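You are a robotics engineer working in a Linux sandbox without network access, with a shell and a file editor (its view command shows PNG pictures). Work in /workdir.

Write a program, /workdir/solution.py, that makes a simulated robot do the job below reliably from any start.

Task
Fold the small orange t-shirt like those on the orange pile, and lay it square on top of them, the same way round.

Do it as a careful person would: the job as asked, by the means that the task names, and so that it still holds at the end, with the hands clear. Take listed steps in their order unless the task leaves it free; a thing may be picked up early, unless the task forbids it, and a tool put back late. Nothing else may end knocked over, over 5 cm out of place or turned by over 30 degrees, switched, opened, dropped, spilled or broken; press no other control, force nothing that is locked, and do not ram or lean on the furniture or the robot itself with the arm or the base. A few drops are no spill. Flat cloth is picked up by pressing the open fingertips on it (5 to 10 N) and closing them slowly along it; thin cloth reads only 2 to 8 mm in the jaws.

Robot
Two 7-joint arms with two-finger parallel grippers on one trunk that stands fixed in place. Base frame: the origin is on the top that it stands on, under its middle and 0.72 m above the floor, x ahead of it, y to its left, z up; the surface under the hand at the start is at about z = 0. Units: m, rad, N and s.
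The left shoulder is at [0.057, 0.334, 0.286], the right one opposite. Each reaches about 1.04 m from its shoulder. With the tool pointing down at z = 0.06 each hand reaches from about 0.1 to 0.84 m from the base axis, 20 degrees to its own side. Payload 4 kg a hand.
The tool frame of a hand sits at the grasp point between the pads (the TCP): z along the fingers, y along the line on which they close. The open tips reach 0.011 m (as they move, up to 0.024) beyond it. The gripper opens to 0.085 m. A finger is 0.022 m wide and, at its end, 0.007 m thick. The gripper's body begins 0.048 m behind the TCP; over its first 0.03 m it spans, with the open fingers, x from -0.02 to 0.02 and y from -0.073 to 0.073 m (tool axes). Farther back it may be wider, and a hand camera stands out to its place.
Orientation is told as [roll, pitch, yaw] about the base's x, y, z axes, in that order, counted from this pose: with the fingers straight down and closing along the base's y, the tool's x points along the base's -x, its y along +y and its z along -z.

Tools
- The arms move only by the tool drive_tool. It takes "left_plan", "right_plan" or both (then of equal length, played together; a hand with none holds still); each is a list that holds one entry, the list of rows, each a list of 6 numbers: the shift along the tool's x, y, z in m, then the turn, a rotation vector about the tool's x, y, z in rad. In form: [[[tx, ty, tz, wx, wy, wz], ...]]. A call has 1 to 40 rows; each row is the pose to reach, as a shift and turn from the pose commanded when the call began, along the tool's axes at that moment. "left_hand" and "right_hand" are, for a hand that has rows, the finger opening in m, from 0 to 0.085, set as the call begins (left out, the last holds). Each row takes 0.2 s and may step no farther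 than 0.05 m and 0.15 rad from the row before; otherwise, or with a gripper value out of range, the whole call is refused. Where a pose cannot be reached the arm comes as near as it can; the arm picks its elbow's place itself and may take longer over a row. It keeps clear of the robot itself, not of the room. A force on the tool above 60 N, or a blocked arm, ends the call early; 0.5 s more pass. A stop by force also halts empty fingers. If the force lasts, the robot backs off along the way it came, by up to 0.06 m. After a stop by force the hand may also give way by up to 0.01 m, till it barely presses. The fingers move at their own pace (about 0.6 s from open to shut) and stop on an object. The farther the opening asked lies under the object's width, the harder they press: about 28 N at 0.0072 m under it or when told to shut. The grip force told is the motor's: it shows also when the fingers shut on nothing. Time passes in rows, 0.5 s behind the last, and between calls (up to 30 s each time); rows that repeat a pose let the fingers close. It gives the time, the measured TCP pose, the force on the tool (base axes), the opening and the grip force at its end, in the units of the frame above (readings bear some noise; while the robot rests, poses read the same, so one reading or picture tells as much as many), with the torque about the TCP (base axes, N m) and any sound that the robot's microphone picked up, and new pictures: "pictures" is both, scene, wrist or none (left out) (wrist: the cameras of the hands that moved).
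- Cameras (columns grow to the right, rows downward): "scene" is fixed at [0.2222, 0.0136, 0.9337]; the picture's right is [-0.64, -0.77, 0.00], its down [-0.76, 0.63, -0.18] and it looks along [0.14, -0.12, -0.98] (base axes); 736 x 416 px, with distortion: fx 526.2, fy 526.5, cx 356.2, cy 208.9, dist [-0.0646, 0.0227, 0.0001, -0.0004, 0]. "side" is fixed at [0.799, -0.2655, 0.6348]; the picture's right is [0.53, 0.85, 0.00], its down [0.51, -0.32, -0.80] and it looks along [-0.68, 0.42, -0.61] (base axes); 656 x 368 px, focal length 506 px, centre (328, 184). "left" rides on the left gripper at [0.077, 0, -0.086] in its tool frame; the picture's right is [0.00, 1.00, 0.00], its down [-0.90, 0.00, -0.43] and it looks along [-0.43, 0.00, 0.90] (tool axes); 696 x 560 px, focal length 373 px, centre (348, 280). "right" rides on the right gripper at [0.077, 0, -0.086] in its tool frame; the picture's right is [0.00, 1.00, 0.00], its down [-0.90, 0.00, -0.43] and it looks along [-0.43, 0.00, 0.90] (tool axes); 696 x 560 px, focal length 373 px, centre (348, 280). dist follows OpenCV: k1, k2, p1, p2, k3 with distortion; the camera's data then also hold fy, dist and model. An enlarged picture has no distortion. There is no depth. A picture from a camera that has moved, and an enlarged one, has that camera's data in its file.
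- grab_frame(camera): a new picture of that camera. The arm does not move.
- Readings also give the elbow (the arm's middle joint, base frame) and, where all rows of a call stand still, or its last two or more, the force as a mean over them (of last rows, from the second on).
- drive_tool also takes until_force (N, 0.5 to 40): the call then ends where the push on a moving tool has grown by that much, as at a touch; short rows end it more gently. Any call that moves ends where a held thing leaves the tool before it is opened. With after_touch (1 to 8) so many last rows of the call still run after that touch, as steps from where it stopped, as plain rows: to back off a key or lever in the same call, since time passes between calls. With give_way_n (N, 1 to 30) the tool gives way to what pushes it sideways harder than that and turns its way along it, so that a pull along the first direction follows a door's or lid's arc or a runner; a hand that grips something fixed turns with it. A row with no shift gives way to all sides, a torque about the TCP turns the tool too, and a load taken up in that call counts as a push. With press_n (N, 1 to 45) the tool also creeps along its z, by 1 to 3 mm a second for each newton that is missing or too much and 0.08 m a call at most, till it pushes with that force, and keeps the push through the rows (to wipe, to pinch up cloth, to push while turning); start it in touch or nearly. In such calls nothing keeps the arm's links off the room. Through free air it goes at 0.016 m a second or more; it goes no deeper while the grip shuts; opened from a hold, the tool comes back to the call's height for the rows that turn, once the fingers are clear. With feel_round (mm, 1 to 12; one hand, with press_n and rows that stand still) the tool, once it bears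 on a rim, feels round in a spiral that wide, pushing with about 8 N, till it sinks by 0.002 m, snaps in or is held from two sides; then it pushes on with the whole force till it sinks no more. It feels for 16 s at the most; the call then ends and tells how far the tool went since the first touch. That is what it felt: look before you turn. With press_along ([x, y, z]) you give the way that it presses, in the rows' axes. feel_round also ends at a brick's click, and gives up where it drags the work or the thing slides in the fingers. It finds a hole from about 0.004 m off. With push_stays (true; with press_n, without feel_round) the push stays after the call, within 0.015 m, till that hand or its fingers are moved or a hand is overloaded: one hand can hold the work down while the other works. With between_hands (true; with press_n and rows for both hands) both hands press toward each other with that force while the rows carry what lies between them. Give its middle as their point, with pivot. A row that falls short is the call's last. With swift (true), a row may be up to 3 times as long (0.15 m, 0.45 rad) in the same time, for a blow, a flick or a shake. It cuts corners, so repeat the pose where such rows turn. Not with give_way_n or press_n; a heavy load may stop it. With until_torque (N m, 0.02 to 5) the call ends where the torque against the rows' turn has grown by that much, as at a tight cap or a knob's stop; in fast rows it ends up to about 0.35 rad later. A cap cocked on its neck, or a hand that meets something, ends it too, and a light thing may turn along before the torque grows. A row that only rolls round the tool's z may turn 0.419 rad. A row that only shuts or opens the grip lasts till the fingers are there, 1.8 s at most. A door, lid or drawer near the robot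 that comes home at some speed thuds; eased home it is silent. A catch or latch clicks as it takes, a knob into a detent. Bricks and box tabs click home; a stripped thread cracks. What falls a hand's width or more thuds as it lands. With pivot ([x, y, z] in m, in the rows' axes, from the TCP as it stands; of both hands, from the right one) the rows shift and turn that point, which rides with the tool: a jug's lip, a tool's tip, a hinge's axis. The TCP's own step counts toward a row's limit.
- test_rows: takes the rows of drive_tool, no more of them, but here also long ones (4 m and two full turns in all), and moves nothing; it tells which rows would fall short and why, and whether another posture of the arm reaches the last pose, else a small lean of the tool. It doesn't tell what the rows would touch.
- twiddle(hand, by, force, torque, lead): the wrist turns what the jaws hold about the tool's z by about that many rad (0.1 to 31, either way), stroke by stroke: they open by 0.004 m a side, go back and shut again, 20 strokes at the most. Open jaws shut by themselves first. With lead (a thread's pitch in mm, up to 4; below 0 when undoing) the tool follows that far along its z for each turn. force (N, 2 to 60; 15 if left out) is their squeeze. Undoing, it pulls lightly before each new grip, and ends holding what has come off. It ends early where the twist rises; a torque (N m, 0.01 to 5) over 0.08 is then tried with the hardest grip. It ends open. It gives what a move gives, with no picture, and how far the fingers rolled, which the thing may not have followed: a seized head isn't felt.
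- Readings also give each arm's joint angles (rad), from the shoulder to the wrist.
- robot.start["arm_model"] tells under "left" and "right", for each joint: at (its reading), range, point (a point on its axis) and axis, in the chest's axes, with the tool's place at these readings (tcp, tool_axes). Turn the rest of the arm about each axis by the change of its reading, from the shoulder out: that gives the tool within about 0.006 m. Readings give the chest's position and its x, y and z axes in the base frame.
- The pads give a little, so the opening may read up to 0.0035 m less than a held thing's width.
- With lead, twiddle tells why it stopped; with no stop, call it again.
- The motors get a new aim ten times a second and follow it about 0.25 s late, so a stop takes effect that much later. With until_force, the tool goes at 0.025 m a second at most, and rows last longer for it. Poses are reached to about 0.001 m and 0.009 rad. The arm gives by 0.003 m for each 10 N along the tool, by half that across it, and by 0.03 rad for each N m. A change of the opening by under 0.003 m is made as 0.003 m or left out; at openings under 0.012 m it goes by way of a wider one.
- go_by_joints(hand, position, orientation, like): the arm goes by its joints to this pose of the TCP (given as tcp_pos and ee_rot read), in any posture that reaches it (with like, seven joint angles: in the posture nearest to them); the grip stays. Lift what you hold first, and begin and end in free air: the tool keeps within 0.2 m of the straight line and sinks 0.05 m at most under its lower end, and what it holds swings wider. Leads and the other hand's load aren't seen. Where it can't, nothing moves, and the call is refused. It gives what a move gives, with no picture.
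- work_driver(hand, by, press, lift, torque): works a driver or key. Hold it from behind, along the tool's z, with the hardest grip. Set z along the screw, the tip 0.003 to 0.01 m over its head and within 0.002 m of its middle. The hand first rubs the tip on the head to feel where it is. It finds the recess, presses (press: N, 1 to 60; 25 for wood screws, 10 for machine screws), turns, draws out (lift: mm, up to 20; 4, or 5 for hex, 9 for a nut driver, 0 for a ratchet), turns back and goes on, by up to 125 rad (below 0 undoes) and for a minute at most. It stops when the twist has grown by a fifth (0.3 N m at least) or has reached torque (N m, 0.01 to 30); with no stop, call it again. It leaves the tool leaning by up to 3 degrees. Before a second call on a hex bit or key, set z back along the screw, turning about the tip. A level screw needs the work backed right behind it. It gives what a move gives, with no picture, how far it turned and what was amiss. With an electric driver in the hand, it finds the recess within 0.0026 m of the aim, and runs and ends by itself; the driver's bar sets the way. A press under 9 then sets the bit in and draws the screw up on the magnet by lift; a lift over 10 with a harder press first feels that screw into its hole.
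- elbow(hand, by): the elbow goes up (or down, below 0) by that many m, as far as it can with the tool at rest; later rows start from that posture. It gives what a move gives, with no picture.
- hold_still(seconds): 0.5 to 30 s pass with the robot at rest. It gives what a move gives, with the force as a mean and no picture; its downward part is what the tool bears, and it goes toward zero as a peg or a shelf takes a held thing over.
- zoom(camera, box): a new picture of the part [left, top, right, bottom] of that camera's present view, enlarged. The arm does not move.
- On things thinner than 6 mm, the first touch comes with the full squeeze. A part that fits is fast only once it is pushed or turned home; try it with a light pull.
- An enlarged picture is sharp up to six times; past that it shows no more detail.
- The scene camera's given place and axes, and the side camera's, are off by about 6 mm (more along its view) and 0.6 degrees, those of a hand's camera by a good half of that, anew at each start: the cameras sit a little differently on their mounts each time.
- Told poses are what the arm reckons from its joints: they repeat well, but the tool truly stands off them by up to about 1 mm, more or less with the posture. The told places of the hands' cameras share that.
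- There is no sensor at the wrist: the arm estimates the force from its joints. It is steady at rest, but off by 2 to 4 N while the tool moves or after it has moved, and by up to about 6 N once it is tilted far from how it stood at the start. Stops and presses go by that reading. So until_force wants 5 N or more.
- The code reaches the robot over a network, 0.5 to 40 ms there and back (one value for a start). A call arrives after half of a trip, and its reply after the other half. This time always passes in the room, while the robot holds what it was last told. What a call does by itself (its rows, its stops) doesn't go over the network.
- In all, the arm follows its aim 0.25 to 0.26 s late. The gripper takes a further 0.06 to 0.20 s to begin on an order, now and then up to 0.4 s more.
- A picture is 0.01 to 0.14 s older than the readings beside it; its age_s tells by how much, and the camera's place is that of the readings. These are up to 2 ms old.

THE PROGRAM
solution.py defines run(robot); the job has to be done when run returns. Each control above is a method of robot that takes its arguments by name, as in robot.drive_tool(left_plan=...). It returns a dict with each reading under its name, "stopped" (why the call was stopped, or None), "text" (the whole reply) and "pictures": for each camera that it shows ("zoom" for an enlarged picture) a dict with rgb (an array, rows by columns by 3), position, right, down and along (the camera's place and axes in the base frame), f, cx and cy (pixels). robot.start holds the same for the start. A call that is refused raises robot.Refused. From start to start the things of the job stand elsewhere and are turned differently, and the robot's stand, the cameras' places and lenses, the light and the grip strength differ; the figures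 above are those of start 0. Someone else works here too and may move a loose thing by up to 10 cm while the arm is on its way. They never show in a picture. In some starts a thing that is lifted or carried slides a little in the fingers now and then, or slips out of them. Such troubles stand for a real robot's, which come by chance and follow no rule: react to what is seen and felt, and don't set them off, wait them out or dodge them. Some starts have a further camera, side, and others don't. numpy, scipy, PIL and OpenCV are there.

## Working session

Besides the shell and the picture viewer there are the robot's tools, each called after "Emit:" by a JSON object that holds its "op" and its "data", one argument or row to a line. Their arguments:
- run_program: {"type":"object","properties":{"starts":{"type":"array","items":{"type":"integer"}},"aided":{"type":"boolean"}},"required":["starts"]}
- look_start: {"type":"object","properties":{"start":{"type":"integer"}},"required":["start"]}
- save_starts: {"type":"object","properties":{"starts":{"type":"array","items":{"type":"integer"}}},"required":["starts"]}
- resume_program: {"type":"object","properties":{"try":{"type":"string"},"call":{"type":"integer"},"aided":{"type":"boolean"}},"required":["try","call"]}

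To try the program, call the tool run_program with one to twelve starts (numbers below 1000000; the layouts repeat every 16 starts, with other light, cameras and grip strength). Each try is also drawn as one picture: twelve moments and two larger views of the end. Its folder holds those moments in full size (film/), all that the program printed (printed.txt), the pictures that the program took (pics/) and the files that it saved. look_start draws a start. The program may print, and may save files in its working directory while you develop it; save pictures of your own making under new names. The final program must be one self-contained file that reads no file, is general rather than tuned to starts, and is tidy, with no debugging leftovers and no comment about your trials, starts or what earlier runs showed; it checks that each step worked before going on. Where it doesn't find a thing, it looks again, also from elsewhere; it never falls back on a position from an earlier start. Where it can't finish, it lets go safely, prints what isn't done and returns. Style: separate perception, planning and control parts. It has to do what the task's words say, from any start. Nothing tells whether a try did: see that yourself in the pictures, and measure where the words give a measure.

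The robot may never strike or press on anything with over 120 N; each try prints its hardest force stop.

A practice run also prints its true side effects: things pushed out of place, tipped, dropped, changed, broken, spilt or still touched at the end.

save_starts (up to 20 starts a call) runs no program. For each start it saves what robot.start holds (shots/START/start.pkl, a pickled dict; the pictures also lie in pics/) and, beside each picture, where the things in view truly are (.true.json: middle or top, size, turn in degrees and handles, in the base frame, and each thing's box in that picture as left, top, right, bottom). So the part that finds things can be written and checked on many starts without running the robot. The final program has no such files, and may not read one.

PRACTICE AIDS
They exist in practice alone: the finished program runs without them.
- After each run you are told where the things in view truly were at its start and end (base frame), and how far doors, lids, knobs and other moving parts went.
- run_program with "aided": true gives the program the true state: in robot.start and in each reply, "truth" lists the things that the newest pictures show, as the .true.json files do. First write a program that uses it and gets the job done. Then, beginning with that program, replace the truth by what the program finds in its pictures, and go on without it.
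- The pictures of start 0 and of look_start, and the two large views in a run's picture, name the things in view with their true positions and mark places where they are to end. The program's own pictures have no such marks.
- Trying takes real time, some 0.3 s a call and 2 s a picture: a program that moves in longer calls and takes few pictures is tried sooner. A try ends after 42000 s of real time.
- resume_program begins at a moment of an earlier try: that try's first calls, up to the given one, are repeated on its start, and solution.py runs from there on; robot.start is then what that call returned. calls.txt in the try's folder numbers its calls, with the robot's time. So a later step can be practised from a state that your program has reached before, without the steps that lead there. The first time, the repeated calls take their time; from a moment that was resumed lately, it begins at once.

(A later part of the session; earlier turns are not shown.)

```bash
cd /workdir/dev; cat s5_act.py
```

```text
# =========================================================================== control

class Hands:
    """Moves the arms, takes the pictures and feels whether cloth is held."""

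    def __init__(self, robot, planner):
        self.robot, self.planner, self.reading = robot, planner, robot.start
        self.at = {hand: self.measured(hand) for hand in HANDS}

    def measured(self, hand):
        axes = Rotation.from_euler("xyz", self.reading[hand + "_ee_rot"]).as_matrix() @ TOOL_DOWN
        return Way.of_tool(np.array(self.reading[hand + "_tcp_pos"]), axes)

    @property
    def joints(self):
        return {hand: np.array(self.reading[hand + "_joint angles"]) for hand in HANDS}

    def holds(self, hands, least=THIN.least):
        return all(least < self.reading[hand + "_width"] < 0.025 for hand in hands)

    def view(self, camera):
        balls = self.planner.balls(self.joints, {hand: self.reading[hand + "_width"] for hand in HANDS})
        return View(self.reading["pictures"][camera], *balls)

    def send(self, rows, opening, **options):
        """One call with these rows; gives how far the hands then are from each of them."""
        for hand, ways in rows.items():
            tcp, axes = tool_poses([self.at[hand]] + ways)
            turns = Rotation.from_matrix(axes[0].T @ axes[1:]).as_rotvec()
            options[hand + "_plan"] = [np.hstack([(tcp[1:] - tcp[0]) @ axes[0], turns]).tolist()]
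            if opening is not None:
                options[hand + "_hand"] = opening
        self.reading = self.robot.drive_tool(**options)
        now = {hand: self.measured(hand) for hand in rows}
        return np.max([[norm(way.tip - now[hand].tip) + 0.15 * abs(wrap(way.yaw - now[hand].yaw))
                        + 0.15 * norm(way.lean - now[hand].lean) for way in ways] for hand, ways in rows.items()], 0)

    def play(self, rows, opening=None, patience=0, **options):
        """Plays rows for one or both hands, and tells how many of them were reached. `patience` is how often to go
        on from a row that has fallen a little short."""
        count, done = len(next(iter(rows.values()))), 0
        while done < count:
            lead = in_rows({hand: [self.at[hand], ways[done]] for hand, ways in rows.items()})
            batch = {hand: (lead[hand] + ways[done + 1:])[:40] for hand, ways in rows.items()}
            misses = self.send(batch, opening, **options)
            arrived = not self.reading["stopped"] and misses[-1] < 0.022
            reached = len(misses) - 1 if arrived else int(np.argmin(misses))
            for hand, ways in batch.items():
                goal, now = ways[reached], self.measured(hand)
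                self.at[hand] = goal if arrived else now.but(yaw=goal.yaw + wrap(now.yaw - goal.yaw))
            done += max(0, reached + 1 - len(next(iter(lead.values()))))
            patience -= not arrived
            if not arrived and (patience < 0 or self.reading["stopped"] or misses[reached] > 0.035):
                return done
            done += 1
        return count

    def drive(self, routes, opening=None, **options):
        rows = in_rows({hand: [self.at[hand]] + list(route) for hand, route in routes.items()})
        return self.play(rows, opening, **options) == len(next(iter(rows.values())))

    def by_joints(self, hand, way, posture):
        """Goes to a pose by the joints; tells whether the robot found a way."""
        if np.abs(posture - self.joints[hand]).max() < 0.02:
            return True
        (tcp,), (axes,) = tool_poses([way])
        try:
            self.reading = self.robot.go_by_joints(
                hand=hand, position=tcp.tolist(), like=posture.tolist(),
                orientation=Rotation.from_matrix(axes @ TOOL_DOWN).as_euler("xyz").tolist())
        except self.robot.Refused:
            return False
        self.at[hand] = self.measured(hand)
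        if self.reading["stopped"] or norm(self.at[hand].tip - way.tip) > 0.01:
            raise Setback(f"the {hand} arm was stopped on its way")
        self.at[hand] = way
        return True

    def by_rows(self, hand, way, posture):
        return self.drive({hand: self.planner.glide(hand, self.at[hand], way, self.joints, posture)[0]}, patience=4)

    def jump(self, hand, way, posture):
        """Goes by the joints, and tells whether it got there. Close to its own parts the robot finds no such way;
        the hand then goes by its place at the side, and by rows where it must."""
        if self.by_joints(hand, way, posture):
            return True
        aside = self.planner.parked(hand, self.joints)
        if not self.by_joints(hand, *aside):
            self.by_rows(hand, *aside)
        if self.by_joints(hand, way, posture):
            return True
        back, like = self.planner.glide(hand, way, aside[0].but(yaw=way.yaw), {**self.joints, hand: posture}, posture)
        self.by_joints(hand, back[-1], like)
        return self.by_rows(hand, way, posture)

    def travel(self, goals):
        """Brings both hands to their goals. If one is kept from its goal, the other makes way and goes after it."""
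        hand = next((move[0] for move in self.planner.sequence(goals, self.joints) if not self.jump(*move)), None)
        if hand:
            other = OTHER[hand]
            moves = (other, *self.planner.parked(other, self.joints)), (hand, *goals[hand]), (other, *goals[other])
            if not all(self.jump(*move) for move in moves):
                self.planner.barred[hand].append(goals[hand][0].tip)
                raise Setback(f"the {hand} arm found no way")

    def look(self, wanted, height, not_from=()):
        """Looks at points of the table with the camera of one hand; gives that hand and its view."""
        hand, goals = self.planner.viewpoint(wanted, height, self.joints, not_from)
        self.travel(goals)
        self.drive({hand: [self.at[hand]]}, OPEN, pictures="wrist")
        return hand, self.view(hand)

    def look_beside(self, hand, wanted):
        """A second view of these points, from a little to the side."""
        self.drive({hand: [self.planner.beside(hand, self.at[hand], wanted, self.joints)]})
        self.drive({hand: [self.at[hand]]}, pictures="wrist")
        return self.view(hand)

    def hover(self, plan):
        """Brings the hands over the spots that they are to pinch; gives their views."""
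        self.travel({hand: (plan.approach[hand], plan.postures[hand]) if hand in plan.approach
                     else self.planner.parked(hand, self.joints) for hand in HANDS})
        for hand, way in plan.over.items():
            self.at[hand] = self.at[hand].but(yaw=way.yaw + wrap(self.at[hand].yaw - way.yaw))
        if not self.drive({hand: [way] for hand, way in plan.over.items()}, plan.grip.bite, pictures="wrist"):
            raise Setback("the hands did not get over the cloth")
        return {hand: self.view(hand) for hand in plan.over}

    def pinch(self, spots, grip):
        """Presses the open fingertips on the cloth and closes them along it."""
        bite = grip.bite
        depth = {hand: way.tip[2] + 0.001 + 0.009 * np.sin(norm(way.lean)) for hand, way in spots.items()}
        pressed = lambda hand: spots[hand].but(z=depth[hand] - fingertip_drop(bite), step=0.012)
        if not self.drive({hand: [way.but(z=way.tip[2] + 0.05), way.but(z=way.tip[2] + 0.02), pressed(hand)]
                           for hand, way in spots.items()}):
            raise Setback("the fingers did not get down to the cloth")
        for _ in range(4):
            light = [hand for hand in spots if self.reading[hand + "_wrist_force"][2] < 3.0]
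            if light:
                depth.update({hand: depth[hand] - 0.002 for hand in light})
                self.drive({hand: [pressed(hand)] for hand in light})
        self.drive({hand: [way.but(z=depth[hand])] * 2 for hand, way in spots.items()}, 0.0)
        if not self.holds(spots, grip.least):
            raise Setback("the pinch caught too little cloth")

    def carry(self, routes):
        """Follows the routes with the cloth, and feels for it where it hangs and at the end. After a slip or a stop
        high up, it is brought back down the same way."""
        rows = in_rows({hand: [self.at[hand]] + route for hand, route in routes.items()})
        heights = np.array([way.tip[2] for way in next(iter(rows.values()))])
        hung = np.flatnonzero(heights > heights.max() - 1e-6)[-1] + 1
        done = 0
        for stop in [hung, len(heights)] if heights.max() > 0.22 else [len(heights)]:
            done += self.play({hand: ways[done:stop] for hand, ways in rows.items()}, patience=8)
            held = self.holds(routes)
            if done == stop and held:
                continue
            if held and not self.reading["stopped"]:
                for hand, ways in rows.items():
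                    self.planner.barred[hand].append(ways[done].tip)
            if done > 1 and heights[done - 1] > heights[-1] + 0.06:
                self.drive({hand: ways[done - 1::-1] for hand, ways in rows.items()}, patience=8)
            raise Setback("the arms did not get through" if held else "the cloth slipped from the fingers")

    def let_go(self, hands):
        """Opens the fingers a little and lifts them clear, from wherever they are."""
        for _ in range(3):
            if self.drive({hand: [self.at[hand]] * 2 + [self.at[hand].but(z=max(self.at[hand].tip[2], HOVER))]
                           for hand in hands}, LOOSE):
                return

    def carry_out(self, plan):
        try:
            self.pinch(plan.pinch, plan.grip)
            self.carry(plan.carry)
        except Exception:
            self.let_go(plan.pinch)
            raise
        if not self.drive({hand: [self.at[hand]] * 2 + ways for hand, ways in plan.retreat.items()}, LOOSE):
            self.let_go(plan.pinch)


LAY_OUT, FOLD_SIDE, FOLD_HEM, TRANSFER = "lay it out", "fold a side in", "fold the hem up", "lay it on the pile"
# A planned step: its name, its plan, and the kind of hold or the side that it takes.
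Step = namedtuple("Step", "name plan detail", defaults=[None])


class Job:
    """Looks, picks the next step from what is seen, and has the hands take it."""
    STEPS, ATTEMPT = 60, 14      # how many steps the job may take, and how many a fresh attempt needs
    SEARCH = [(0.35, 0.0), (0.35, 0.4), (0.35, -0.4), (0.6, 0.2), (0.6, -0.2), (0.12, 0.18), (0.12, -0.18),
              (0.1, 0.6), (0.1, -0.6)]
    SHIFTS = np.array([(0.0, 0.0), (0.04, 0.04), (-0.04, -0.04)])        # for more looks at the pile

    def __init__(self, robot):
        self.table = TableTop()
        self.planner = Planner(robot.start, self.table)
        self.hands = Hands(robot, self.planner)
        self.steps_left, self.done = self.STEPS, False
        self.pile = None
        self.sites = []              # the places at which the shirt can be folded
        self.angle = None            # how the shirt is turned, from the first fold on
        self.folded = []             # the sides that have been folded in since it lay flat
        self.misses = 0              # how often in a row the hands have failed to take a step
        self.expected = None         # points that the shirt is expected to cover
        self.last_ends = []          # where the hands last let go
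        self.holds = []              # the kinds of hold by which it has been laid out
        self.refused = 0             # how often it lay flat, but not well enough to be folded
        self.on_pile = False         # whether it has been laid on the pile, or has fallen there
        self.doubted = False         # whether the last step was given up on a closer look
        self.leads = []
        for camera in sorted(robot.start["pictures"], key=lambda name: (name in HANDS, name == "scene")):
            view = self.hands.view(camera)
            self.table.update(from_above([view]))
            self.leads += [patch for patch in patches_on(from_above([view], 0.02)) if norm(patch.shape.middle) < 0.85]

    # ----------------------------------------------------------------------- looking

    def spots_to_search(self, liking):
        spots = []
        for spot in [patch.shape.middle for patch in sorted(self.leads, key=liking)] + list(np.array(self.SEARCH)):
            if all(norm(spot - other) > 0.1 for other in spots):
                spots.append(spot)
        return spots

    def measure_pile(self, spot):
        hand, view = self.hands.look(spot + disc(0.17, 0.04), 0.3)
        return Pile([view, self.hands.look_beside(hand, spot + disc(0.12, 0.03))], spot)

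    def find_pile(self):
        spots = self.spots_to_search(lambda patch: (patch.print_at is None, -patch.shape.area))
        spots = (list(self.pile.box.middle + self.SHIFTS) if self.pile else []) + spots
        for _ in range(len(spots) + 3):
            if not spots:
                break
            try:
                pile = self.measure_pile(spots.pop(0))
            except Setback:
                continue
            if pile.top < 0.018:         # a single shirt
                continue
            if pile.seen.whole and pile.box:
                if self.pile and norm(pile.box.middle - self.pile.box.middle) > 0.03:
                    self.sites = []
                self.pile = pile
                return
            spots.insert(0 if not pile.seen.whole else len(spots), pile.seen.shape.middle)
        raise Setback("the pile was not found")

    def survey(self, wanted):
        """The shirt as seen from above, with more looks while a part of it is out of sight; or None."""
        views, patch = [], None
        while len(views) < 3 and (not views or (patch and not patch.whole)):
            height = np.clip(0.9 * np.ptp(wanted, axis=0).max(), 0.32, 0.46)
            views.insert(0, self.hands.look(wanted, height, [view.position for view in views])[1])
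            if np.mean(views[0].labels_at(self.pile.box.inside[None], self.pile.top) == TABLE) > 0.05:
                self.find_pile()
            labels = from_above(views, pile=self.pile)
            patch = next((patch for patch in patches_on(labels) if patch.shape.area > 0.012), None)
            if patch and not patch.whole:
                wanted = (patch.cut[::4, None] + disc(0.06, 0.04)).reshape(-1, 2)
                if len(views) == 1:
                    wanted = np.vstack([wanted[::3], evenly(patch.shape.outline, 0.02)])
        if self.angle is None:
            self.table.update(labels, patch)
        return patch

    def find_shirt(self):
        spots = [spot for spot in self.spots_to_search(lambda patch: -patch.shape.area)
                 if self.pile.box.beyond(spot) > 0.02]
        for wanted in [self.expected] * (self.expected is not None) + [spot + disc(0.26, 0.05) for spot in spots]:
            patch = self.survey(wanted)
            if patch:
                self.expected = patch.shape.middle + disc(0.26, 0.05)
                return patch
        self.on_pile = True
        raise Setback("the shirt was not found on the table")

    def still_there(self, plan, patch, views):
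        """Whether the hovering hands see the cloth where the survey saw it."""
        steps = np.arange(-0.06, 0.06, 0.003)
        for hand, view in views.items():
            points = plan.pinch[hand].tip[:2] + np.stack(np.meshgrid(steps, steps), -1)
            labels, inside = view.labels_at(points, 0.004), patch.shape.distance(points)
            missing, extra = (labels == TABLE) & (inside < -0.012), (labels == CLOTH) & (inside > 0.016)
            if np.mean(missing | (extra & (self.pile.box.beyond(points) > 0.03))) > 0.06:
                return False
        return True

    def lies_square(self, stack):
        """Whether the top shirt of this stack lies square on the pile that was measured before."""
        frame = self.pile.box.frame
        top, (before, after) = Box(stack.seen.shape, frame.angle), (frame.local(p.seen.shape.outline) for p in (self.pile, stack))
        overhang = np.array([before.min(0) - after.min(0), after.max(0) - before.max(0)])
        aside, along = frame.local(stack.print_at) - frame.local(self.pile.print_at) - [0, PRINT_SHIFT]
        larger, turn = overhang.sum(0).max(), abs(wrap(top.frame.angle - frame.angle))
        print(f"on the pile: print off by {1000 * aside:.0f} and {1000 * along:.0f} mm, larger by {1000 * larger:.0f} mm, "
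              f"overhang {1000 * overhang.max():.0f} mm, sticking out {1000 * top.sticks_out:.0f} mm, "
              f"turned {np.degrees(turn):.0f} degrees")
        return (stack.top > self.pile.top + 0.012 and abs(aside) < 0.02 and abs(along) < 0.025 and larger < 0.027
                and overhang.max() < 0.024 and top.sticks_out < 0.015 and turn < 0.12)

    # ----------------------------------------------------------------------- deciding

    def folder(self, twists=()):
        return Folder(self.planner, self.pile, self.hands.joints, twists)

    @property
    def tucked(self):
        """Whether the sleeves hung down when the shirt was last laid out."""
        return self.holds[-1:] == ["hem"]

    def folding_sites(self):
        """The places at which the shirt can be folded. If there is none, more is asked of the arms."""
        self.sites = self.sites or self.folder().sites(SNUG)
        if not self.sites:
            self.planner.barred = {hand: [] for hand in HANDS}
            self.sites = self.folder().sites(TIGHT)
        return self.sites

    def next_fold(self, patch):
        """The step that follows the folds made so far, or None if the shirt does not lie as they should leave it."""
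        shape, folder = patch.shape, self.folder(TWISTS)
        box = Box(shape, self.angle)
        if patch.print_at is not None or self.misses > 4 or not self.folded:
            return None
        if len(self.folded) > 1 and box.filled > 0.8 and box.sticks_out < 0.025:
            self.angle, wider = box.frame.angle, box.width - self.pile.box.width
            if abs(box.length - LENGTH) < 0.04 and -0.022 < wider < 0.02:
                return Step(FOLD_HEM, folder.hem(box.frame, end_points(shape, box, HEM_MARGIN)))
            if abs(box.length - folder.length) < 0.022 and -0.016 < wider < 0.028:
                self.find_pile()
                return Step(TRANSFER, self.folder(TWISTS).transfer(box.frame, box.length, end_points(shape, box, PACKET_MARGIN)))
        side = self.folded[0]
        frame, crease = half_folded(shape, self.angle, side, folder.width / 2) or (None, None)
        if frame and len(self.folded) < 3:
            self.angle = frame.angle
            return Step(FOLD_SIDE, folder.side_of(shape, frame, -side, self.tucked, crease), -side)
        return None

    def first_fold(self, patch, frame, misfit):
        """The fold of one side if the shirt lies flat on its face where it can be folded, else None.
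        Each time that it is laid out anew for a small fault, a little more is let pass."""
        if misfit > 0.025 or patch.print_at is not None:
            return None
        lenience, folder = min(self.refused, 3), self.folder()
        steps = [Step(FOLD_SIDE, folder.side_of(patch.shape, frame, side, self.tucked), side) for side in (1, -1)]
        fair = min([site.cost for site in self.folding_sites()], default=np.inf) + 15 + 6 * lenience
        if misfit > 0.013 + 0.004 * lenience or not all(step.plan for step in steps) or self.misses > 3 \
                or folder.cost(frame, SNUG + 1 + lenience) >= fair:
            self.refused += 1
            return None
        self.angle, self.refused, self.folded = frame.angle, 0, []
        return max(steps, key=lambda step: step.plan.cost)

    def in_a_row(self, kind):
        return len(list(itertools.takewhile(kind.__eq__, reversed(self.holds))))

    def lay_step(self, choices, middle):
        """The step for the first of these choices of holds that the arms can carry out and have not failed at twice."""
        failed = self.misses // 2 % max(1, len(choices))
        for holds in choices[failed:] + choices[:failed]:
            sites = self.folding_sites() if holds[0].final else []
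            candidates = [candidate for hold in holds
                          for candidate in lay_candidates(hold, middle, self.planner, self.hands.joints, sites)]
            plan = self.planner.best(candidates, self.hands.joints, EASY if holds[0].pattern is None else SNUG)
            if plan:
                return Step(LAY_OUT, plan, holds[0].kind)
        raise Setback("no hold on the shirt is within reach")

    def next_lay(self, patch, collar, hem):
        """The best way to lift the shirt and lay it out again. The shoulders leave the sleeves smoothest, but a flat
        shirt is turned over by its hem, since its collar would flop back."""
        area, face_up, known = patch.shape.area, patch.print_at is not None, []
        if collar.score > np.interp(area, (0.055, 0.065, 0.088, 0.1), (1.0, 0.85, 0.5, 0.34)):
            known.append((collar.score + 0.4 - 0.3 * self.in_a_row("collar") - 0.7 * (face_up and area > 0.115), "collar", collar))
        if hem.score > np.interp(area, (0.06, 0.09), (0.8, 0.58)):
            known.append((hem.score - 0.2 * self.in_a_row("hem"), "hem", hem))
        known = sorted((choice for choice in known if choice[0] > 0.2), key=lambda choice: -choice[0])
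        if all(kind in ("collar", "hem") for kind in ([None] * 7 + self.holds)[-7:]):
            known = []
        choices = [final_holds(kind, part, face_up) for _, kind, part in known]
        choices += [passing_holds(kind, part) for _, kind, part in known]
        choices += blind_holds(patch.shape, self.last_ends, self.in_a_row("tip"))[:6] + [inner_holds(patch.shape, self.planner)]
        return self.lay_step(choices, patch.shape.middle)

    def next_step(self, patch):
        if self.angle is not None:
            step = self.next_fold(patch)
            if step and step.plan:
                return step
            self.angle, self.holds = None, []
        collar, hem = find_collar(patch.shape), find_hem(patch.shape)
        frame, misfit = body_frame(patch.shape, (collar, hem))
        if misfit < 0.03 and collar.score < 0.5:
            collar = collar_by_body(patch.shape, frame)
        return self.first_fold(patch, frame, misfit) or self.next_lay(patch, collar, hem)

    # ----------------------------------------------------------------------- doing

    def carry_out(self, step):
        """Takes the planned step, and notes where the shirt should lie after it."""
        name, plan, detail = step
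        if self.misses > 2:
            plan.grip = plan.grip._replace(least=THIN.least)
        if name == LAY_OUT:
            self.holds.append(detail)
        self.hands.carry_out(plan)
        self.misses = 0
        self.last_ends, self.on_pile = [way.tip[:2] for way in plan.release.values()], name == TRANSFER
        start, end = (np.mean([way.tip[:2] for way in ways.values()], 0) for ways in (plan.pinch, plan.release))
        if name == LAY_OUT:
            hung = np.mean([route[-len(DESCENT)].tip[:2] for route in plan.carry.values()], 0)
            self.expected = end + 0.36 * (hung - end) + disc(0.28, 0.05)
        elif name == FOLD_SIDE:
            self.folded.append(detail)
        elif name == FOLD_HEM:
            self.expected = end + 0.17 * (start - end) + disc(0.17, 0.04)

    def work_on_table(self):
        patch = self.find_shirt()
        step = self.next_step(patch)
        print(step.name)
        self.misses += 1
        views = self.hands.hover(step.plan)
        self.doubted = not self.doubted and not self.still_there(step.plan, patch, views)
        if self.doubted:
            raise Setback("the shirt has been moved")
        self.carry_out(step)

    def look_at_stack(self):
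        """The pile with the shirt on it, or None if no print shows there."""
        for shift in self.SHIFTS:
            try:
                return self.measure_pile(self.pile.box.middle + shift)
            except Setback as trouble:
                print("setback:", trouble)
        return None

    def take_off_pile(self, stack):
        """Lifts the shirt off the pile by a spot well inside the pile's edges."""
        print("take it off the pile")
        box, self.angle, self.holds = self.pile.box, None, []
        spot = box.middle if stack is None else box.middle + np.clip(stack.seen.shape.middle - box.middle, -0.03, 0.03)
        seat = self.pile.top + 0.006 - 0.003 * min(self.misses, 2)
        step = self.lay_step([[Hold.by_tip(spot, axis, seat)] for axis in box.frame.axes], box.middle)
        self.misses += 1
        self.on_pile = self.misses < 4
        self.hands.hover(step.plan)
        self.carry_out(step)

    def step(self):
        """Takes one step. A shirt that lies badly on the pile is taken off only while another attempt can be made."""
        self.steps_left -= 1
        if self.pile is None:
            self.find_pile()
        if not self.on_pile:
            return self.work_on_table()
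        stack = self.look_at_stack()
        self.done = stack is not None and self.lies_square(stack)
        if self.done or self.steps_left < self.ATTEMPT:
            self.steps_left = 0
        else:
            self.take_off_pile(stack)

    def run(self):
        while self.steps_left > 0:
            try:
                self.step()
            except Exception as trouble:        # whatever went wrong, the next step begins with a fresh look
                print("setback:", trouble)
                self.sites = []

    def report(self):
        if self.done:
            return "done: the shirt lies folded and square on the pile"
        if self.pile is None:
            return "not done: the pile was not found, so the shirt has not been folded"
        if self.on_pile:
            return "not done: the shirt was not seen to lie neatly folded and square on the pile"
        return "not done: the shirt is still on the table"


def run(robot):
    job = Job(robot)
    job.run()
    print(job.report())
```

```bash
cd /workdir/dev; cat s1_geo.py
```

```text
"""Folds the loose t-shirt like those on the pile and lays it on top of them.

The shirt is lifted and laid out until it lies flat on its face. Its sides are then folded in, its hem is
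brought up to its shoulders, and the packet is turned over onto the pile. Every step begins with a fresh
look, and the look decides which step comes next.
"""
import itertools
from collections import namedtuple
from functools import partial

import cv2
import numpy as np
from scipy import ndimage
from scipy.spatial.distance import cdist
from scipy.spatial.transform import Rotation

HANDS = ("left", "right")
OTHER = {"left": "right", "right": "left"}
TOOL_DOWN = np.diag([-1.0, 1.0, -1.0])
TIP = 0.024          # how far the shut fingertips reach beyond the TCP
MIRROR = np.array([-1.0, 1.0])


class Setback(Exception):
    """A step did not go as planned; the job goes on from a fresh look."""


# =========================================================================== geometry

def norm(v):
    return np.linalg.norm(v, axis=-1)


def unit(v):
    return np.asarray(v, float) / max(np.linalg.norm(v), 1e-9)


def heading(angle):
    return np.stack([np.cos(angle), np.sin(angle)], -1)


def angle_of(v):
    return np.arctan2(v[..., 1], v[..., 0])


def left_of(v):
    return np.array([-v[1], v[0]])


def wrap(angle):
    return (angle + np.pi) % (2 * np.pi) - np.pi


def excess(value, limit):
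    return np.maximum(0, value - limit)


def at_height(xy, z):
    xy = np.asarray(xy)[..., :2]
    return np.concatenate([xy, np.full(xy.shape[:-1] + (1,), z)], -1)


def evenly(polygon, spacing):
    """Points at even distances round a closed polygon."""
    closed = np.vstack([polygon, polygon[:1]])
    run = np.r_[0, np.cumsum(norm(np.diff(closed, axis=0)))]
    at = np.linspace(0, run[-1], max(8, int(run[-1] / spacing)), endpoint=False)
    return np.stack([np.interp(at, run, closed[:, i]) for i in (0, 1)], 1)


def disc(radius, spacing):
    """Points of a grid that fill a disc round the origin."""
    steps = np.arange(-int(radius / spacing), int(radius / spacing) + 1) * spacing
    points = np.array(list(itertools.product(steps, steps)))
    return points[norm(points) <= radius]


def sample(field, cells):
    """Values of a grid at places given in (row, column)."""
    flat = cells.astype(np.float32).reshape(-1, 2)
    grid = np.resize(flat, ((len(flat) + 1023) // 1024, 1024, 2))
    values = cv2.remap(field, grid[..., 1], grid[..., 0], cv2.INTER_LINEAR, borderMode=cv2.BORDER_REPLICATE)
    return values.ravel()[:len(flat)].reshape(cells.shape[:-1])


def behind_balls(origin, rays, centres, radii):
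    """Which unit rays from the origin meet one of the balls."""
    away = norm(centres - origin)
    apart = away > radii + 0.015
    limits = np.sqrt(away[apart] ** 2 - radii[apart] ** 2)
    return (rays @ (centres[apart] - origin).T > limits).any(-1)


class Frame:
    """A place and a turn on the table. On a shirt, x runs across it and y from its collar toward its hem."""

    def __init__(self, origin, angle):
        self.origin, self.angle = np.asarray(origin, float), float(angle)
        self.axes = heading(np.array([angle, angle + np.pi / 2]))

    def place(self, points):
        return np.asarray(points) @ self.axes + self.origin

    def local(self, points):
        return (np.asarray(points) - self.origin) @ self.axes.T


class Way:
    """A pose of the fingertips. At yaw 0 the fingers close along y and the camera stands out to -x;
    `lean` is the level direction toward which the fingers point, with the angle as its length.
    `step` is the longest row on the way to this pose."""

    def __init__(self, xy, z, yaw, lean=(0.0, 0.0), step=0.045):
        self.tip, self.yaw = np.array([xy[0], xy[1], z], float), float(yaw)
        self.lean, self.step = np.asarray(lean, float), step

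    @classmethod
    def of_tool(cls, tcp, axes):
        fingers = axes[:, 2]
        lean = unit(fingers[:2]) * np.arccos(np.clip(-fingers[2], -1, 1))
        upright = Rotation.from_rotvec([lean[1], -lean[0], 0]).as_matrix().T @ axes
        tip = tcp + TIP * fingers
        return cls(tip, tip[2], angle_of(-upright[:2, 0]), lean)

    def but(self, xy=None, z=None, yaw=None, lean=None, step=None):
        return Way(self.tip if xy is None else xy, self.tip[2] if z is None else z,
                   self.yaw if yaw is None else yaw, self.lean if lean is None else lean, step or self.step)

    def toward(self, other, share):
        tip = self.tip + share * (other.tip - self.tip)
        return Way(tip, tip[2], self.yaw + share * (other.yaw - self.yaw),
                   self.lean + share * (other.lean - self.lean))

    def rows_to(self, other):
        lean, spin = norm(other.lean - self.lean), abs(other.yaw - self.yaw)
        shift = norm(other.tip - self.tip) + TIP * lean
        turn = np.hypot(spin, lean) + 0.3 * min(lean, spin)
        return max(1, int(np.ceil(max(shift / other.step, turn / 0.14))))


def tool_poses(ways):
    """TCP positions and tool axes of a list of poses."""
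    lean = np.array([[w.lean[1], -w.lean[0], 0.0] for w in ways])
    spin = np.array([[0.0, 0.0, w.yaw] for w in ways])
    axes = (Rotation.from_rotvec(lean) * Rotation.from_rotvec(spin)).as_matrix() @ TOOL_DOWN
    return np.array([w.tip for w in ways]) - TIP * axes[:, :, 2], axes


def in_rows(routes):
    """Cuts routes of equal length, each beginning with its starting pose, into rows played together."""
    rows = {hand: [] for hand in routes}
    for k in range(1, len(next(iter(routes.values())))):
        count = max(route[k - 1].rows_to(route[k]) for route in routes.values())
        for hand, route in routes.items():
            rows[hand] += [route[k - 1].toward(route[k], (i + 1) / count) for i in range(count)]
    return rows


def fingertip_drop(opening):
    """How much less far the fingertips reach at this opening than when shut."""
    swing = (opening / 2 - 0.0053) / 0.057
    return 0.057 * (1 - np.sqrt(1 - swing ** 2))


class Shape:
    """A region of the plane given by its outline, with its signed distance (below 0 inside)."""
    CELL = 0.002

    def __init__(self, outline):
        outline = np.asarray(outline, float)
        area = cv2.contourArea(outline.astype(np.float32), oriented=True)
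        self.outline, self.area = (outline, area) if area > 0 else (outline[::-1], -area)
        self.corner = outline.min(0) - 0.1
        mask = np.zeros(((outline.max(0) + 0.1 - self.corner) / self.CELL).astype(int), np.uint8)
        cv2.fillPoly(mask, [np.round((outline - self.corner)[:, ::-1] / self.CELL * 16).astype(np.int32)], 1, shift=4)
        self.middle = self.corner + np.argwhere(mask).mean(0) * self.CELL
        field = ndimage.distance_transform_edt(1 - mask) - ndimage.distance_transform_edt(mask)
        self.field = (ndimage.gaussian_filter(field - 0.5 * np.sign(field) + 0.5, 0.7) * self.CELL).astype(np.float32)

    def distance(self, points):
        return sample(self.field, (np.asarray(points) - self.corner) / self.CELL)

    def sides(self, tolerance, hull=False):
        """The outline as straight pieces (start, end), counter-clockwise."""
        points = self.outline.astype(np.float32)
        points = cv2.approxPolyDP(cv2.convexHull(points) if hull else points, tolerance, True)[:, 0].astype(float)
        return list(zip(points, np.roll(points, -1, 0)))

    def tips(self):
        """The corners that stand out: (point, outward direction, sharpness from 0.5 to 1)."""
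        edge, ring = evenly(self.outline, 0.004), heading(np.linspace(0, 2 * np.pi, 48, endpoint=False))
        outside = np.mean([np.clip(0.5 + self.distance(edge[:, None] + r * ring) / 0.008, 0, 1)
                           for r in (0.02, 0.035, 0.05)], 0)
        sharpness = outside.mean(1)
        peaks = (sharpness == ndimage.maximum_filter1d(sharpness, 21, mode="wrap")) & (sharpness > 0.52)
        return [(edge[i], unit(outside[i] @ ring), sharpness[i]) for i in np.flatnonzero(peaks)]
```

```bash
cd /workdir/dev; cat s2_see.py
```

```text
# =========================================================================== perception: pictures

UNSEEN, THING, TABLE, CLOTH, WHITE = range(5)
CELL, MAP_CORNER, MAP_SIZE = 0.002, np.array([-0.4, -0.9]), (650, 900)
MAP = (MAP_CORNER + CELL * np.moveaxis(np.indices(MAP_SIZE), 0, -1)).astype(np.float32)


def distance_to(mask):
    """How many cells each cell lies from the mask."""
    return cv2.distanceTransform((~mask).astype(np.uint8), cv2.DIST_L2, 5)


def map_mask(polygon):
    mask = np.zeros(MAP_SIZE, np.uint8)
    cv2.fillPoly(mask, [np.round((polygon - MAP_CORNER)[:, ::-1] / CELL).astype(np.int32)], 1)
    return mask > 0


def label_pixels(rgb, hidden):
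    """Sorts pixels by how their colour differs from the table's, which is the cool one in the picture.
    Where the red is overexposed, it is taken to be the cloth's if the green and the blue fit."""
    colour = cv2.GaussianBlur(rgb.astype(np.float32), (0, 0), 0.8) + 4
    red, yellow = np.moveaxis(np.log(colour[..., :2] / colour[..., 1:]), -1, 0)
    warmth = cv2.GaussianBlur(red + yellow, (0, 0), 1.5)
    cool = (warmth < 0.3) & (colour[..., 1] > 40) & ~hidden
    if cool.sum() < 2000:
        return np.full(hidden.shape, UNSEEN, np.uint8)
    red, yellow = red - np.percentile(red[cool], 35), yellow - np.median(yellow[cool])
    glaring = colour[..., 0] > 249
    guessed = glaring & (red < 0.7) & (yellow > 0.35) & (colour[..., 1] < 0.95 * np.percentile(colour[cool][:, 1], 80))
    red[guessed] = 0.7
    parts = ndimage.label(ndimage.binary_opening((red > 0.53) & (yellow > 0.3) & ~hidden))[0]
    core, around = np.zeros_like(hidden), np.zeros_like(hidden)
    for index in np.flatnonzero(np.bincount(parts.ravel())[1:] > 300) + 1:
        part = parts == index
        ring = (np.abs(distance_to(part) - 18) < 12) & (parts == 0) & ~hidden
        sure = guessed[part].mean() < 0.5 or distance_to(~part).max() > 22
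        if sure and 0.58 < red[part].mean() < 0.97 and cool[ring].sum() > 0.45 * ring.sum() + 100:
            core, around = core | part, around | (ring & cool)
    if not core.any():
        return np.full(hidden.shape, UNSEEN, np.uint8)
    table, away = np.median(colour[around], 0), distance_to(core)
    white = colour[..., 0] > max(0.85 * np.median(colour[core][:, 0]), 1.35 * table[0])
    white = (white & (red > np.median(red[around]) + 0.1) & (yellow < 0.33)) | (glaring & (colour[..., 2] > 225))
    labels = np.full(hidden.shape, THING, np.uint8)
    warmer = warmth - np.median(warmth[around])
    labels[(-0.45 < warmer) & (warmer < 0.11) & (colour[..., 1] > 0.35 * table[1])] = TABLE
    labels[ndimage.binary_opening(white) & (away < 20)] = WHITE
    labels[(red > np.median(red[core]) - 0.26) & (yellow > 0.25) & (away < 4)] = CLOTH
    labels[hidden] = UNSEEN
    return labels


class View:
    """One picture with its pixels labelled; what the robot itself hides counts as unseen."""

    def __init__(self, picture, centres, radii):
        self.picture, self.position = picture, np.array(picture["position"], float)
        self.axes = np.array([picture[name] for name in ("right", "down", "along")], float)
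        rows, columns = picture["rgb"].shape[:2]
        v, u = np.mgrid[1.5:rows:4, 1.5:columns:4]
        rays = at_height(np.stack([u - picture["cx"], v - picture["cy"]], -1), picture["f"]) @ self.axes
        hidden = behind_balls(self.position, rays / norm(rays)[..., None], centres, radii)
        self.labels = label_pixels(picture["rgb"], np.kron(hidden, np.ones((4, 4)))[:rows, :columns] > 0)

    def labels_at(self, points, z):
        """The labels of a grid of points on the level at this height."""
        picture = self.picture
        seen = (at_height(points, z) - self.position) @ self.axes.T
        depth = np.maximum(seen[..., 2], 1e-3)
        x, y = np.clip(seen[..., 0] / depth, -1.2, 1.2), np.clip(seen[..., 1] / depth, -1.2, 1.2)
        if picture.get("dist") is not None:
            k1, k2, p1, p2, k3 = (list(picture["dist"]) + [0.0] * 5)[:5]
            r = x * x + y * y
            radial = 1 + r * (k1 + r * (k2 + r * k3))
            x, y = (x * radial + 2 * p1 * x * y + p2 * (r + 2 * x * x),
                    y * radial + p1 * (r + 2 * y * y) + 2 * p2 * x * y)
        u = np.where(seen[..., 2] > 0.02, picture["cx"] + picture["f"] * x, -9)
        v = picture["cy"] + picture.get("fy", picture["f"]) * y
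        return cv2.remap(self.labels, u.astype(np.float32), v.astype(np.float32), cv2.INTER_NEAREST)

    def onto_level(self, points, z):
        """Where points are seen to lie on the level at this height."""
        rays = points - self.position
        return (self.position + rays * (z - self.position[2]) / rays[..., 2:])[..., :2]


def from_above(views, z=0.004, pile=None):
    """A map of labels from some views, the first ones counting first. The pile's cloth is left out."""
    labels = np.zeros(MAP_SIZE, np.uint8)
    for view in views:
        seen = view.labels_at(MAP, z)
        if pile is not None:
            rim = pile.box.rim(0.012)
            shadow = np.vstack([rim, view.onto_level(at_height(rim, pile.top), z)]).astype(np.float32)
            seen[map_mask(cv2.convexHull(shadow)[:, 0]) & (seen >= CLOTH)] = THING
        labels = np.where(labels == UNSEEN, seen, labels)
    return labels


class Patch:
    """A piece of orange cloth on a map: its shape, where it runs out of sight and where its print shows."""

    def __init__(self, cells, labels):
        self.shape = Shape(MAP_CORNER + CELL * cells)
        self.cut = MAP_CORNER + CELL * cells[distance_to(labels == UNSEEN)[tuple(cells.T)] < 3]
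        self.whole = len(self.cut) < 4
        inside = map_mask(self.shape.outline)
        marks, count = ndimage.label(inside & (labels != CLOTH) & (labels != UNSEEN))
        white = ndimage.sum(labels == WHITE, marks, np.arange(1, count + 1)) * CELL ** 2
        shows = count > 0 and white.max() > 1e-4
        self.print_at = MAP[marks == 1 + np.argmax(white)].mean(0).astype(float) if shows else None


def patches_on(labels, parted=False):
    """The pieces of cloth on a map, the largest first. With `parted`, those that only touch count as two."""
    cloth = labels == CLOTH
    near_print = distance_to((labels == WHITE) & (distance_to(cloth) < 3)) < 18
    closed = distance_to(distance_to(cloth) > 18) > 18
    mask = ndimage.binary_opening(ndimage.binary_fill_holes(cloth | (closed & near_print)), iterations=2)
    if parted:
        cores = max((ndimage.label(distance_to(~mask) > depth / CELL) for depth in (0.06, 0.04)), key=lambda c: c[1])[0]
        nearest = cores[tuple(ndimage.distance_transform_edt(cores == 0, return_indices=True)[1])]
        mask &= ndimage.maximum_filter(nearest, 3) == ndimage.minimum_filter(nearest, 3)
    outlines = cv2.findContours(mask.astype(np.uint8), cv2.RETR_EXTERNAL, cv2.CHAIN_APPROX_NONE)[0]
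    outlines = sorted(outlines, key=cv2.contourArea, reverse=True)[:4]
    return [Patch(o[:, 0, ::-1], labels) for o in outlines if cv2.contourArea(o) * CELL ** 2 > 0.004]


class TableTop:
    """Where the table is known to be free, but for the shirt itself."""

    def __init__(self):
        self.bare, self.free = np.zeros(MAP_SIZE, bool), np.zeros(MAP_SIZE, bool)
        self.to_rim = self.to_things = None

    def update(self, labels, shirt=None):
        free = labels == TABLE
        covered = np.zeros_like(free) if shirt is None else distance_to(map_mask(shirt.shape.outline)) < 6
        changed = (free | (labels == THING)) & (distance_to(covered) > 6)
        self.bare = np.where(changed, cv2.medianBlur(free.astype(np.uint8), 9) > 0, self.bare)
        self.free = np.where(labels == UNSEEN, self.free, free | covered)
        top = self.extent()
        smooth = (cv2.medianBlur(self.free.astype(np.uint8), 9) > 0) & top
        self.to_rim = (distance_to(~smooth) - distance_to(smooth)) * np.float32(CELL)
        self.to_things = distance_to(~smooth & (distance_to(~top) > 10)) * np.float32(CELL)

    def extent(self):
        """The whole top: the hull of the largest bare piece, without spurs that run onto things beyond its edge."""
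        pieces = ndimage.label(self.bare)[0]
        piece = ndimage.binary_fill_holes(self.bare & (pieces == np.argmax(np.bincount(pieces[self.bare], minlength=1))))
        points = MAP[piece & (distance_to(distance_to(~piece) > 0.04 / CELL) < 0.06 / CELL)]
        return map_mask(cv2.convexHull(points)[:, 0]) if len(points) else piece

    def room(self, points):
        """How far points are from anything else and from the table's edge; below 0 where it is not free."""
        return sample(self.to_rim, (np.asarray(points) - MAP_CORNER) / CELL)

    def clearance(self, points):
        """How far points are from the other things on the table."""
        return sample(self.to_things, (np.asarray(points) - MAP_CORNER) / CELL)


# =========================================================================== perception: folded shirts

class Box:
    """The rectangle that a folded shirt fills. Its frame lies at the middle of the collar end."""
    COLLAR = 0.012       # how far the collar's tips stand out of that end

    def __init__(self, shape, angle):
        edge = evenly(shape.outline, 0.003)
        directions = angle_of(np.roll(edge, -6, 0) - np.roll(edge, 6, 0))
        for window in (0.35, 0.2, 0.12, 0.12):
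            off = wrap(4 * (directions - angle)) / 4
            angle += np.average(off, weights=np.exp(-(off / window) ** 2) + 1e-9)
        frame, steps = Frame(shape.middle, angle), np.arange(-0.32, 0.32, 0.001)
        inside = shape.distance(frame.place(np.stack(np.meshgrid(steps, steps, indexing="ij"), -1))) < 0
        (left, right), (top, bottom) = self.usual_ends(inside.T, steps), self.usual_ends(inside, steps)
        self.frame = Frame(frame.place([(left + right) / 2, top - self.COLLAR]), angle)
        self.width, self.length = right - left, bottom - top + self.COLLAR
        self.middle = self.frame.place([0, self.length / 2])
        self.inside = evenly(self.rim(-0.022), 0.005)
        self.filled = float(np.mean(shape.distance(evenly(self.rim(-0.018), 0.005)) < 0))
        self.sticks_out = float(self.beyond(edge).max())

    @staticmethod
    def usual_ends(lines, steps):
        lines = lines[lines.sum(1) > 0.6 * np.percentile(lines.sum(1)[lines.any(1)], 70)]
        return np.median(steps[lines.argmax(1)]), np.median(steps[::-1][lines[:, ::-1].argmax(1)])

    def rim(self, margin=0.0):
        x = self.width / 2 + margin
        top = -margin + (self.COLLAR if margin < 0 else 0)
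        return self.frame.place([[-x, top], [x, top], [x, self.length + margin], [-x, self.length + margin]])

    def beyond(self, points):
        """How far points lie outside."""
        half = np.array([self.width, self.length]) / 2
        return (np.abs(self.frame.local(points) - [0, half[1]]) - half).max(-1)


def folded_box(patch):
    """The box of a folded shirt whose print shows, or None if the patch is no such thing. The print lies nearer to
    the fold than to the collar."""
    if patch.print_at is None:
        return None
    corners = cv2.boxPoints(cv2.minAreaRect(patch.shape.outline.astype(np.float32))).astype(float)
    along = max(map(unit, corners - np.roll(corners, 1, 0)), key=lambda side: side @ (patch.print_at - patch.shape.middle))
    box = Box(patch.shape, angle_of(along) - np.pi / 2)
    return box if box.filled > 0.85 and box.sticks_out < 0.04 and box.width < box.length < 0.32 else None


class Pile:
    """The pile of folded shirts, measured from two views taken side by side."""

    def __init__(self, views, near):
        prints = [self.patch(view, 0.0, near).print_at for view in views]
        for view, point in zip(views, prints):
            if point is None or (view.labels_at(point + disc(0.055, 0.005)[None], 0.0) == UNSEEN).any():
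                raise Setback("the print on the pile does not show in full")
        slopes = [(view.position[:2] - point) / view.position[2] for view, point in zip(views, prints)]
        apart = slopes[0] - slopes[1]
        self.top = float(np.clip((prints[1] - prints[0]) @ apart / (apart @ apart), 0.01, 0.2))
        self.print_at = prints[0] + self.top * slopes[0]
        self.seen = self.patch(views[0], self.top - 0.01, near)
        self.box = folded_box(self.seen)

    @staticmethod
    def patch(view, z, near):
        found = [p for p in patches_on(from_above([view], z), parted=True) if norm(p.shape.middle - near) < 0.2]
        if not found:
            raise Setback("the pile is not where it was")
        return min(found, key=lambda p: norm(p.shape.middle - near) + (p.print_at is None))


# =========================================================================== perception: the loose shirt

# The shirt's pattern, in m: across from its middle, and down from the collar's tips.
HALF_PATTERN = [(0.0, 0.016), (0.03, 0.012), (0.052, 0.0), (0.066, 0.011), (0.155, 0.049), (0.2, 0.069),
                (0.25, 0.1), (0.2, 0.184), (0.16, 0.172), (0.157, 0.433)]
PATTERN = np.array(HALF_PATTERN + [(-x, y) for x, y in HALF_PATTERN[:0:-1]])
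LENGTH, HALF_WIDTH = 0.433, 0.158
PRINT_SHIFT = -0.015    # where its print lies along the pile, from that of the shirts below, when it lies square
FLAT = Shape(PATTERN)
RIM = evenly(FLAT.outline, 0.005)
COLLAR_RIM = RIM[(np.abs(RIM[:, 0]) < 0.1) & (RIM[:, 1] < 0.1)]
TOP_RIM = RIM[(np.abs(RIM[:, 0]) < 0.15) & (RIM[:, 1] < 0.1)]
HEM_RIM = RIM[RIM[:, 1] > LENGTH - 0.06]
BODY_RIM = RIM[(np.abs(RIM[:, 0]) < 0.13) | (RIM[:, 1] > 0.2)]


def fitted(shape, rim, frame, reach=0.012):
    """The frame, near the given one, in which these points of a rim lie best on the outline."""
    for scale in np.geomspace(reach, 0.005, 8):
        points = frame.place(rim)
        slope = np.stack([shape.distance(points + d) - shape.distance(points - d) for d in 0.002 * np.eye(2)], 1) / 0.004
        middle, off = points.mean(0), shape.distance(points)
        lever = (points - middle)[:, ::-1] * MIRROR
        weights = 1 / (1 + (off / scale) ** 2)
        rates = np.column_stack([slope, (lever * slope).sum(1)]) * weights[:, None]
        step = np.linalg.solve(rates.T @ rates + np.diag([0.3, 0.3, 0.003]), -rates.T @ (off * weights))
        frame = Frame(Frame(middle + step[:2], step[2]).place(frame.origin - middle), frame.angle + step[2])
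    return frame


def agreement(shape, points, tolerance):
    """The share of the points that lie on the outline."""
    return np.exp(-(shape.distance(points) / tolerance) ** 2).mean(-1)


def onto_outline(shape, point, direction, reach):
    """Where a line that comes from outside along this direction meets the outline near the point, or None."""
    line = point + np.outer(np.arange(-reach, reach, 0.001), direction)
    inside = shape.distance(line) < 0
    return line[np.argmax(inside)] if inside.any() and not inside[0] else None


# A part of the shirt that shows in its outline: how sure that is, the pattern's frame there, and pairs of spots by
# which to take it, each given on the table and on the pattern.
Part = namedtuple("Part", "score frame handles")
NO_PART = Part(0.0, None, [])


def find_collar(shape):
    """The collar with the shoulders on either side of it."""
    edge = evenly(shape.outline, 0.004)
    before, after = np.roll(edge, 14, 0), np.roll(edge, -14, 0)
    frames = [Frame((a + b) / 2, angle_of(b - a)) for a, b in zip(before, after)]
    rough = agreement(shape, np.array([frame.place(COLLAR_RIM - [0, 0.003]) for frame in frames]), 0.007)
    peaks = np.flatnonzero(rough == ndimage.maximum_filter1d(rough, 15, mode="wrap"))
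    found = []
    for i, squeeze in itertools.product(peaks[np.argsort(-rough[peaks])][:6], ([1.0, 1.0], [0.88, 1.0])):
        rim = COLLAR_RIM * squeeze
        frame = fitted(shape, rim, frames[i], 0.007)
        notch, *tips = shape.distance(frame.place(np.array([[0, 0.008], [-0.05, 0.008], [0.05, 0.008]]) * squeeze))
        score = squeeze[0] * agreement(shape, frame.place(rim), 0.004) * np.clip((notch - max(tips)) / 0.007, 0, 1)
        handles = shoulder_handles(shape, frame)
        if handles:
            found.append(Part(score * np.interp(np.abs(handles[0][1, :, 0]).mean(), (0.08, 0.13), (0.6, 1)), frame, handles))
    return max(found, key=lambda part: part.score, default=NO_PART)


def collar_by_body(shape, frame):
    """The collar of a shirt that lies nearly flat in this frame, however rumpled the collar itself is."""
    frame = fitted(shape, TOP_RIM, frame, 0.025)
    handles = shoulder_handles(shape, frame)
    return Part(0.5, frame, handles) if handles else NO_PART


def shoulder_handles(shape, frame):
    return [np.stack(pair, 1) for pair in itertools.product(*(shoulder_spots(shape, frame, side) for side in (-1, 1)))]


def shoulder_spots(shape, frame, side):
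    """Spots just inside a shoulder's edge, the first as far out as that edge runs true; each with its pattern point."""
    found = []
    for x in np.arange(0.08, 0.165, 0.01):
        point = np.array([side * x, np.interp(x, *np.transpose(HALF_PATTERN[:6]))])
        edge = onto_outline(shape, frame.place(point), frame.axes[1], 0.008 + 0.3 * (x - 0.06))
        if edge is None:
            break
        found.append((edge + 0.009 * frame.axes[1], point + [0, 0.009]))
    return found[:max(1, len(found) - 2)][::-4]


def find_hem(shape):
    """The hem with its two corners."""
    found = []
    for (a, _, _), (b, _, _) in itertools.permutations(shape.tips(), 2):
        frame = Frame(Frame((a + b) / 2, angle_of(b - a)).place([0, -LENGTH]), angle_of(b - a))
        if abs(norm(b - a) - 2 * HALF_WIDTH + 0.01) < 0.035 and frame.local(shape.middle)[1] < LENGTH - 0.08:
            frame = fitted(shape, HEM_RIM, frame)
            points = np.array([[-1], [1]]) * [HALF_WIDTH - 0.014, 0] + [0, LENGTH - 0.008]
            corners = [corner_spot(shape, frame, point) for point in points]
            score = agreement(shape, frame.place(HEM_RIM), 0.012) * min(fit for _, fit in corners)
            found.append(Part(score, frame, [(np.array([spot for spot, _ in corners]), points)]))
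    return max(found, key=lambda part: part.score, default=NO_PART)


def corner_spot(shape, frame, point):
    """Where a point of the pattern lies when the rim near it is fitted by itself, and how well that fits."""
    rim = RIM[norm(RIM - point) < 0.05]
    frame = fitted(shape, rim, frame, 0.02)
    return frame.place(point), agreement(shape, frame.place(rim), 0.006)


def body_frame(shape, parts):
    """The frame in which the shirt's body fits its outline best, and how far that outline is off."""
    frames = [fitted(shape, BODY_RIM, part.frame, 0.02) for part in parts if part.score > 0.2]
    found = [(frame, np.percentile(np.abs(shape.distance(frame.place(BODY_RIM))), 93)) for frame in frames]
    return min(found, key=lambda fit: fit[1], default=(None, np.inf))


def sleeve_end(shape, frame, side):
    """The point of a sleeve that lies farthest out and not too far from the shoulder, in the shirt's frame."""
    edge = frame.local(shape.outline)
    edge = edge[edge[:, 1] < 0.22]
    return edge[np.argmax(side * edge[:, 0] - 0.15 * np.abs(edge[:, 1] - 0.08) - 0.2 * excess(edge[:, 1], 0.12))]


def half_folded(shape, angle, side, crease):
    """For a shirt with this side folded in: its frame, and its crease's distance from the middle as a line over y."""
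    rim = BODY_RIM[side * BODY_RIM[:, 0] < 0.06]
    frame = fitted(shape, rim, Frame(Frame(shape.middle, angle).place([0.04 * side, -0.21]), angle), 0.025)
    heights = np.linspace(0.07, 0.39, 7)
    edge = [onto_outline(shape, frame.place([side * crease, y]), -side * frame.axes[0], 0.028) for y in heights]
    if agreement(shape, frame.place(rim), 0.012) < 0.65 or any(point is None for point in edge):
        return None
    return frame, np.polyfit(heights, np.abs(frame.local(edge)[:, 0]), 1)


def end_points(shape, box, margin):
    """Two points on the end of a folded shirt that is away from its collar, this far from its sides; in the box's frame."""
    points = []
    for side in (-1, 1):
        rim = onto_outline(shape, box.frame.place([side * box.width / 2, box.length - 0.04]), -side * box.frame.axes[0], 0.03)
        x = (side * box.width / 2 if rim is None else box.frame.local(rim)[0]) - side * margin
        end = onto_outline(shape, box.frame.place([x, box.length]), -box.frame.axes[1], 0.04)
        points.append([x, box.length if end is None else box.frame.local(end)[1]])
    return np.array(points)
```

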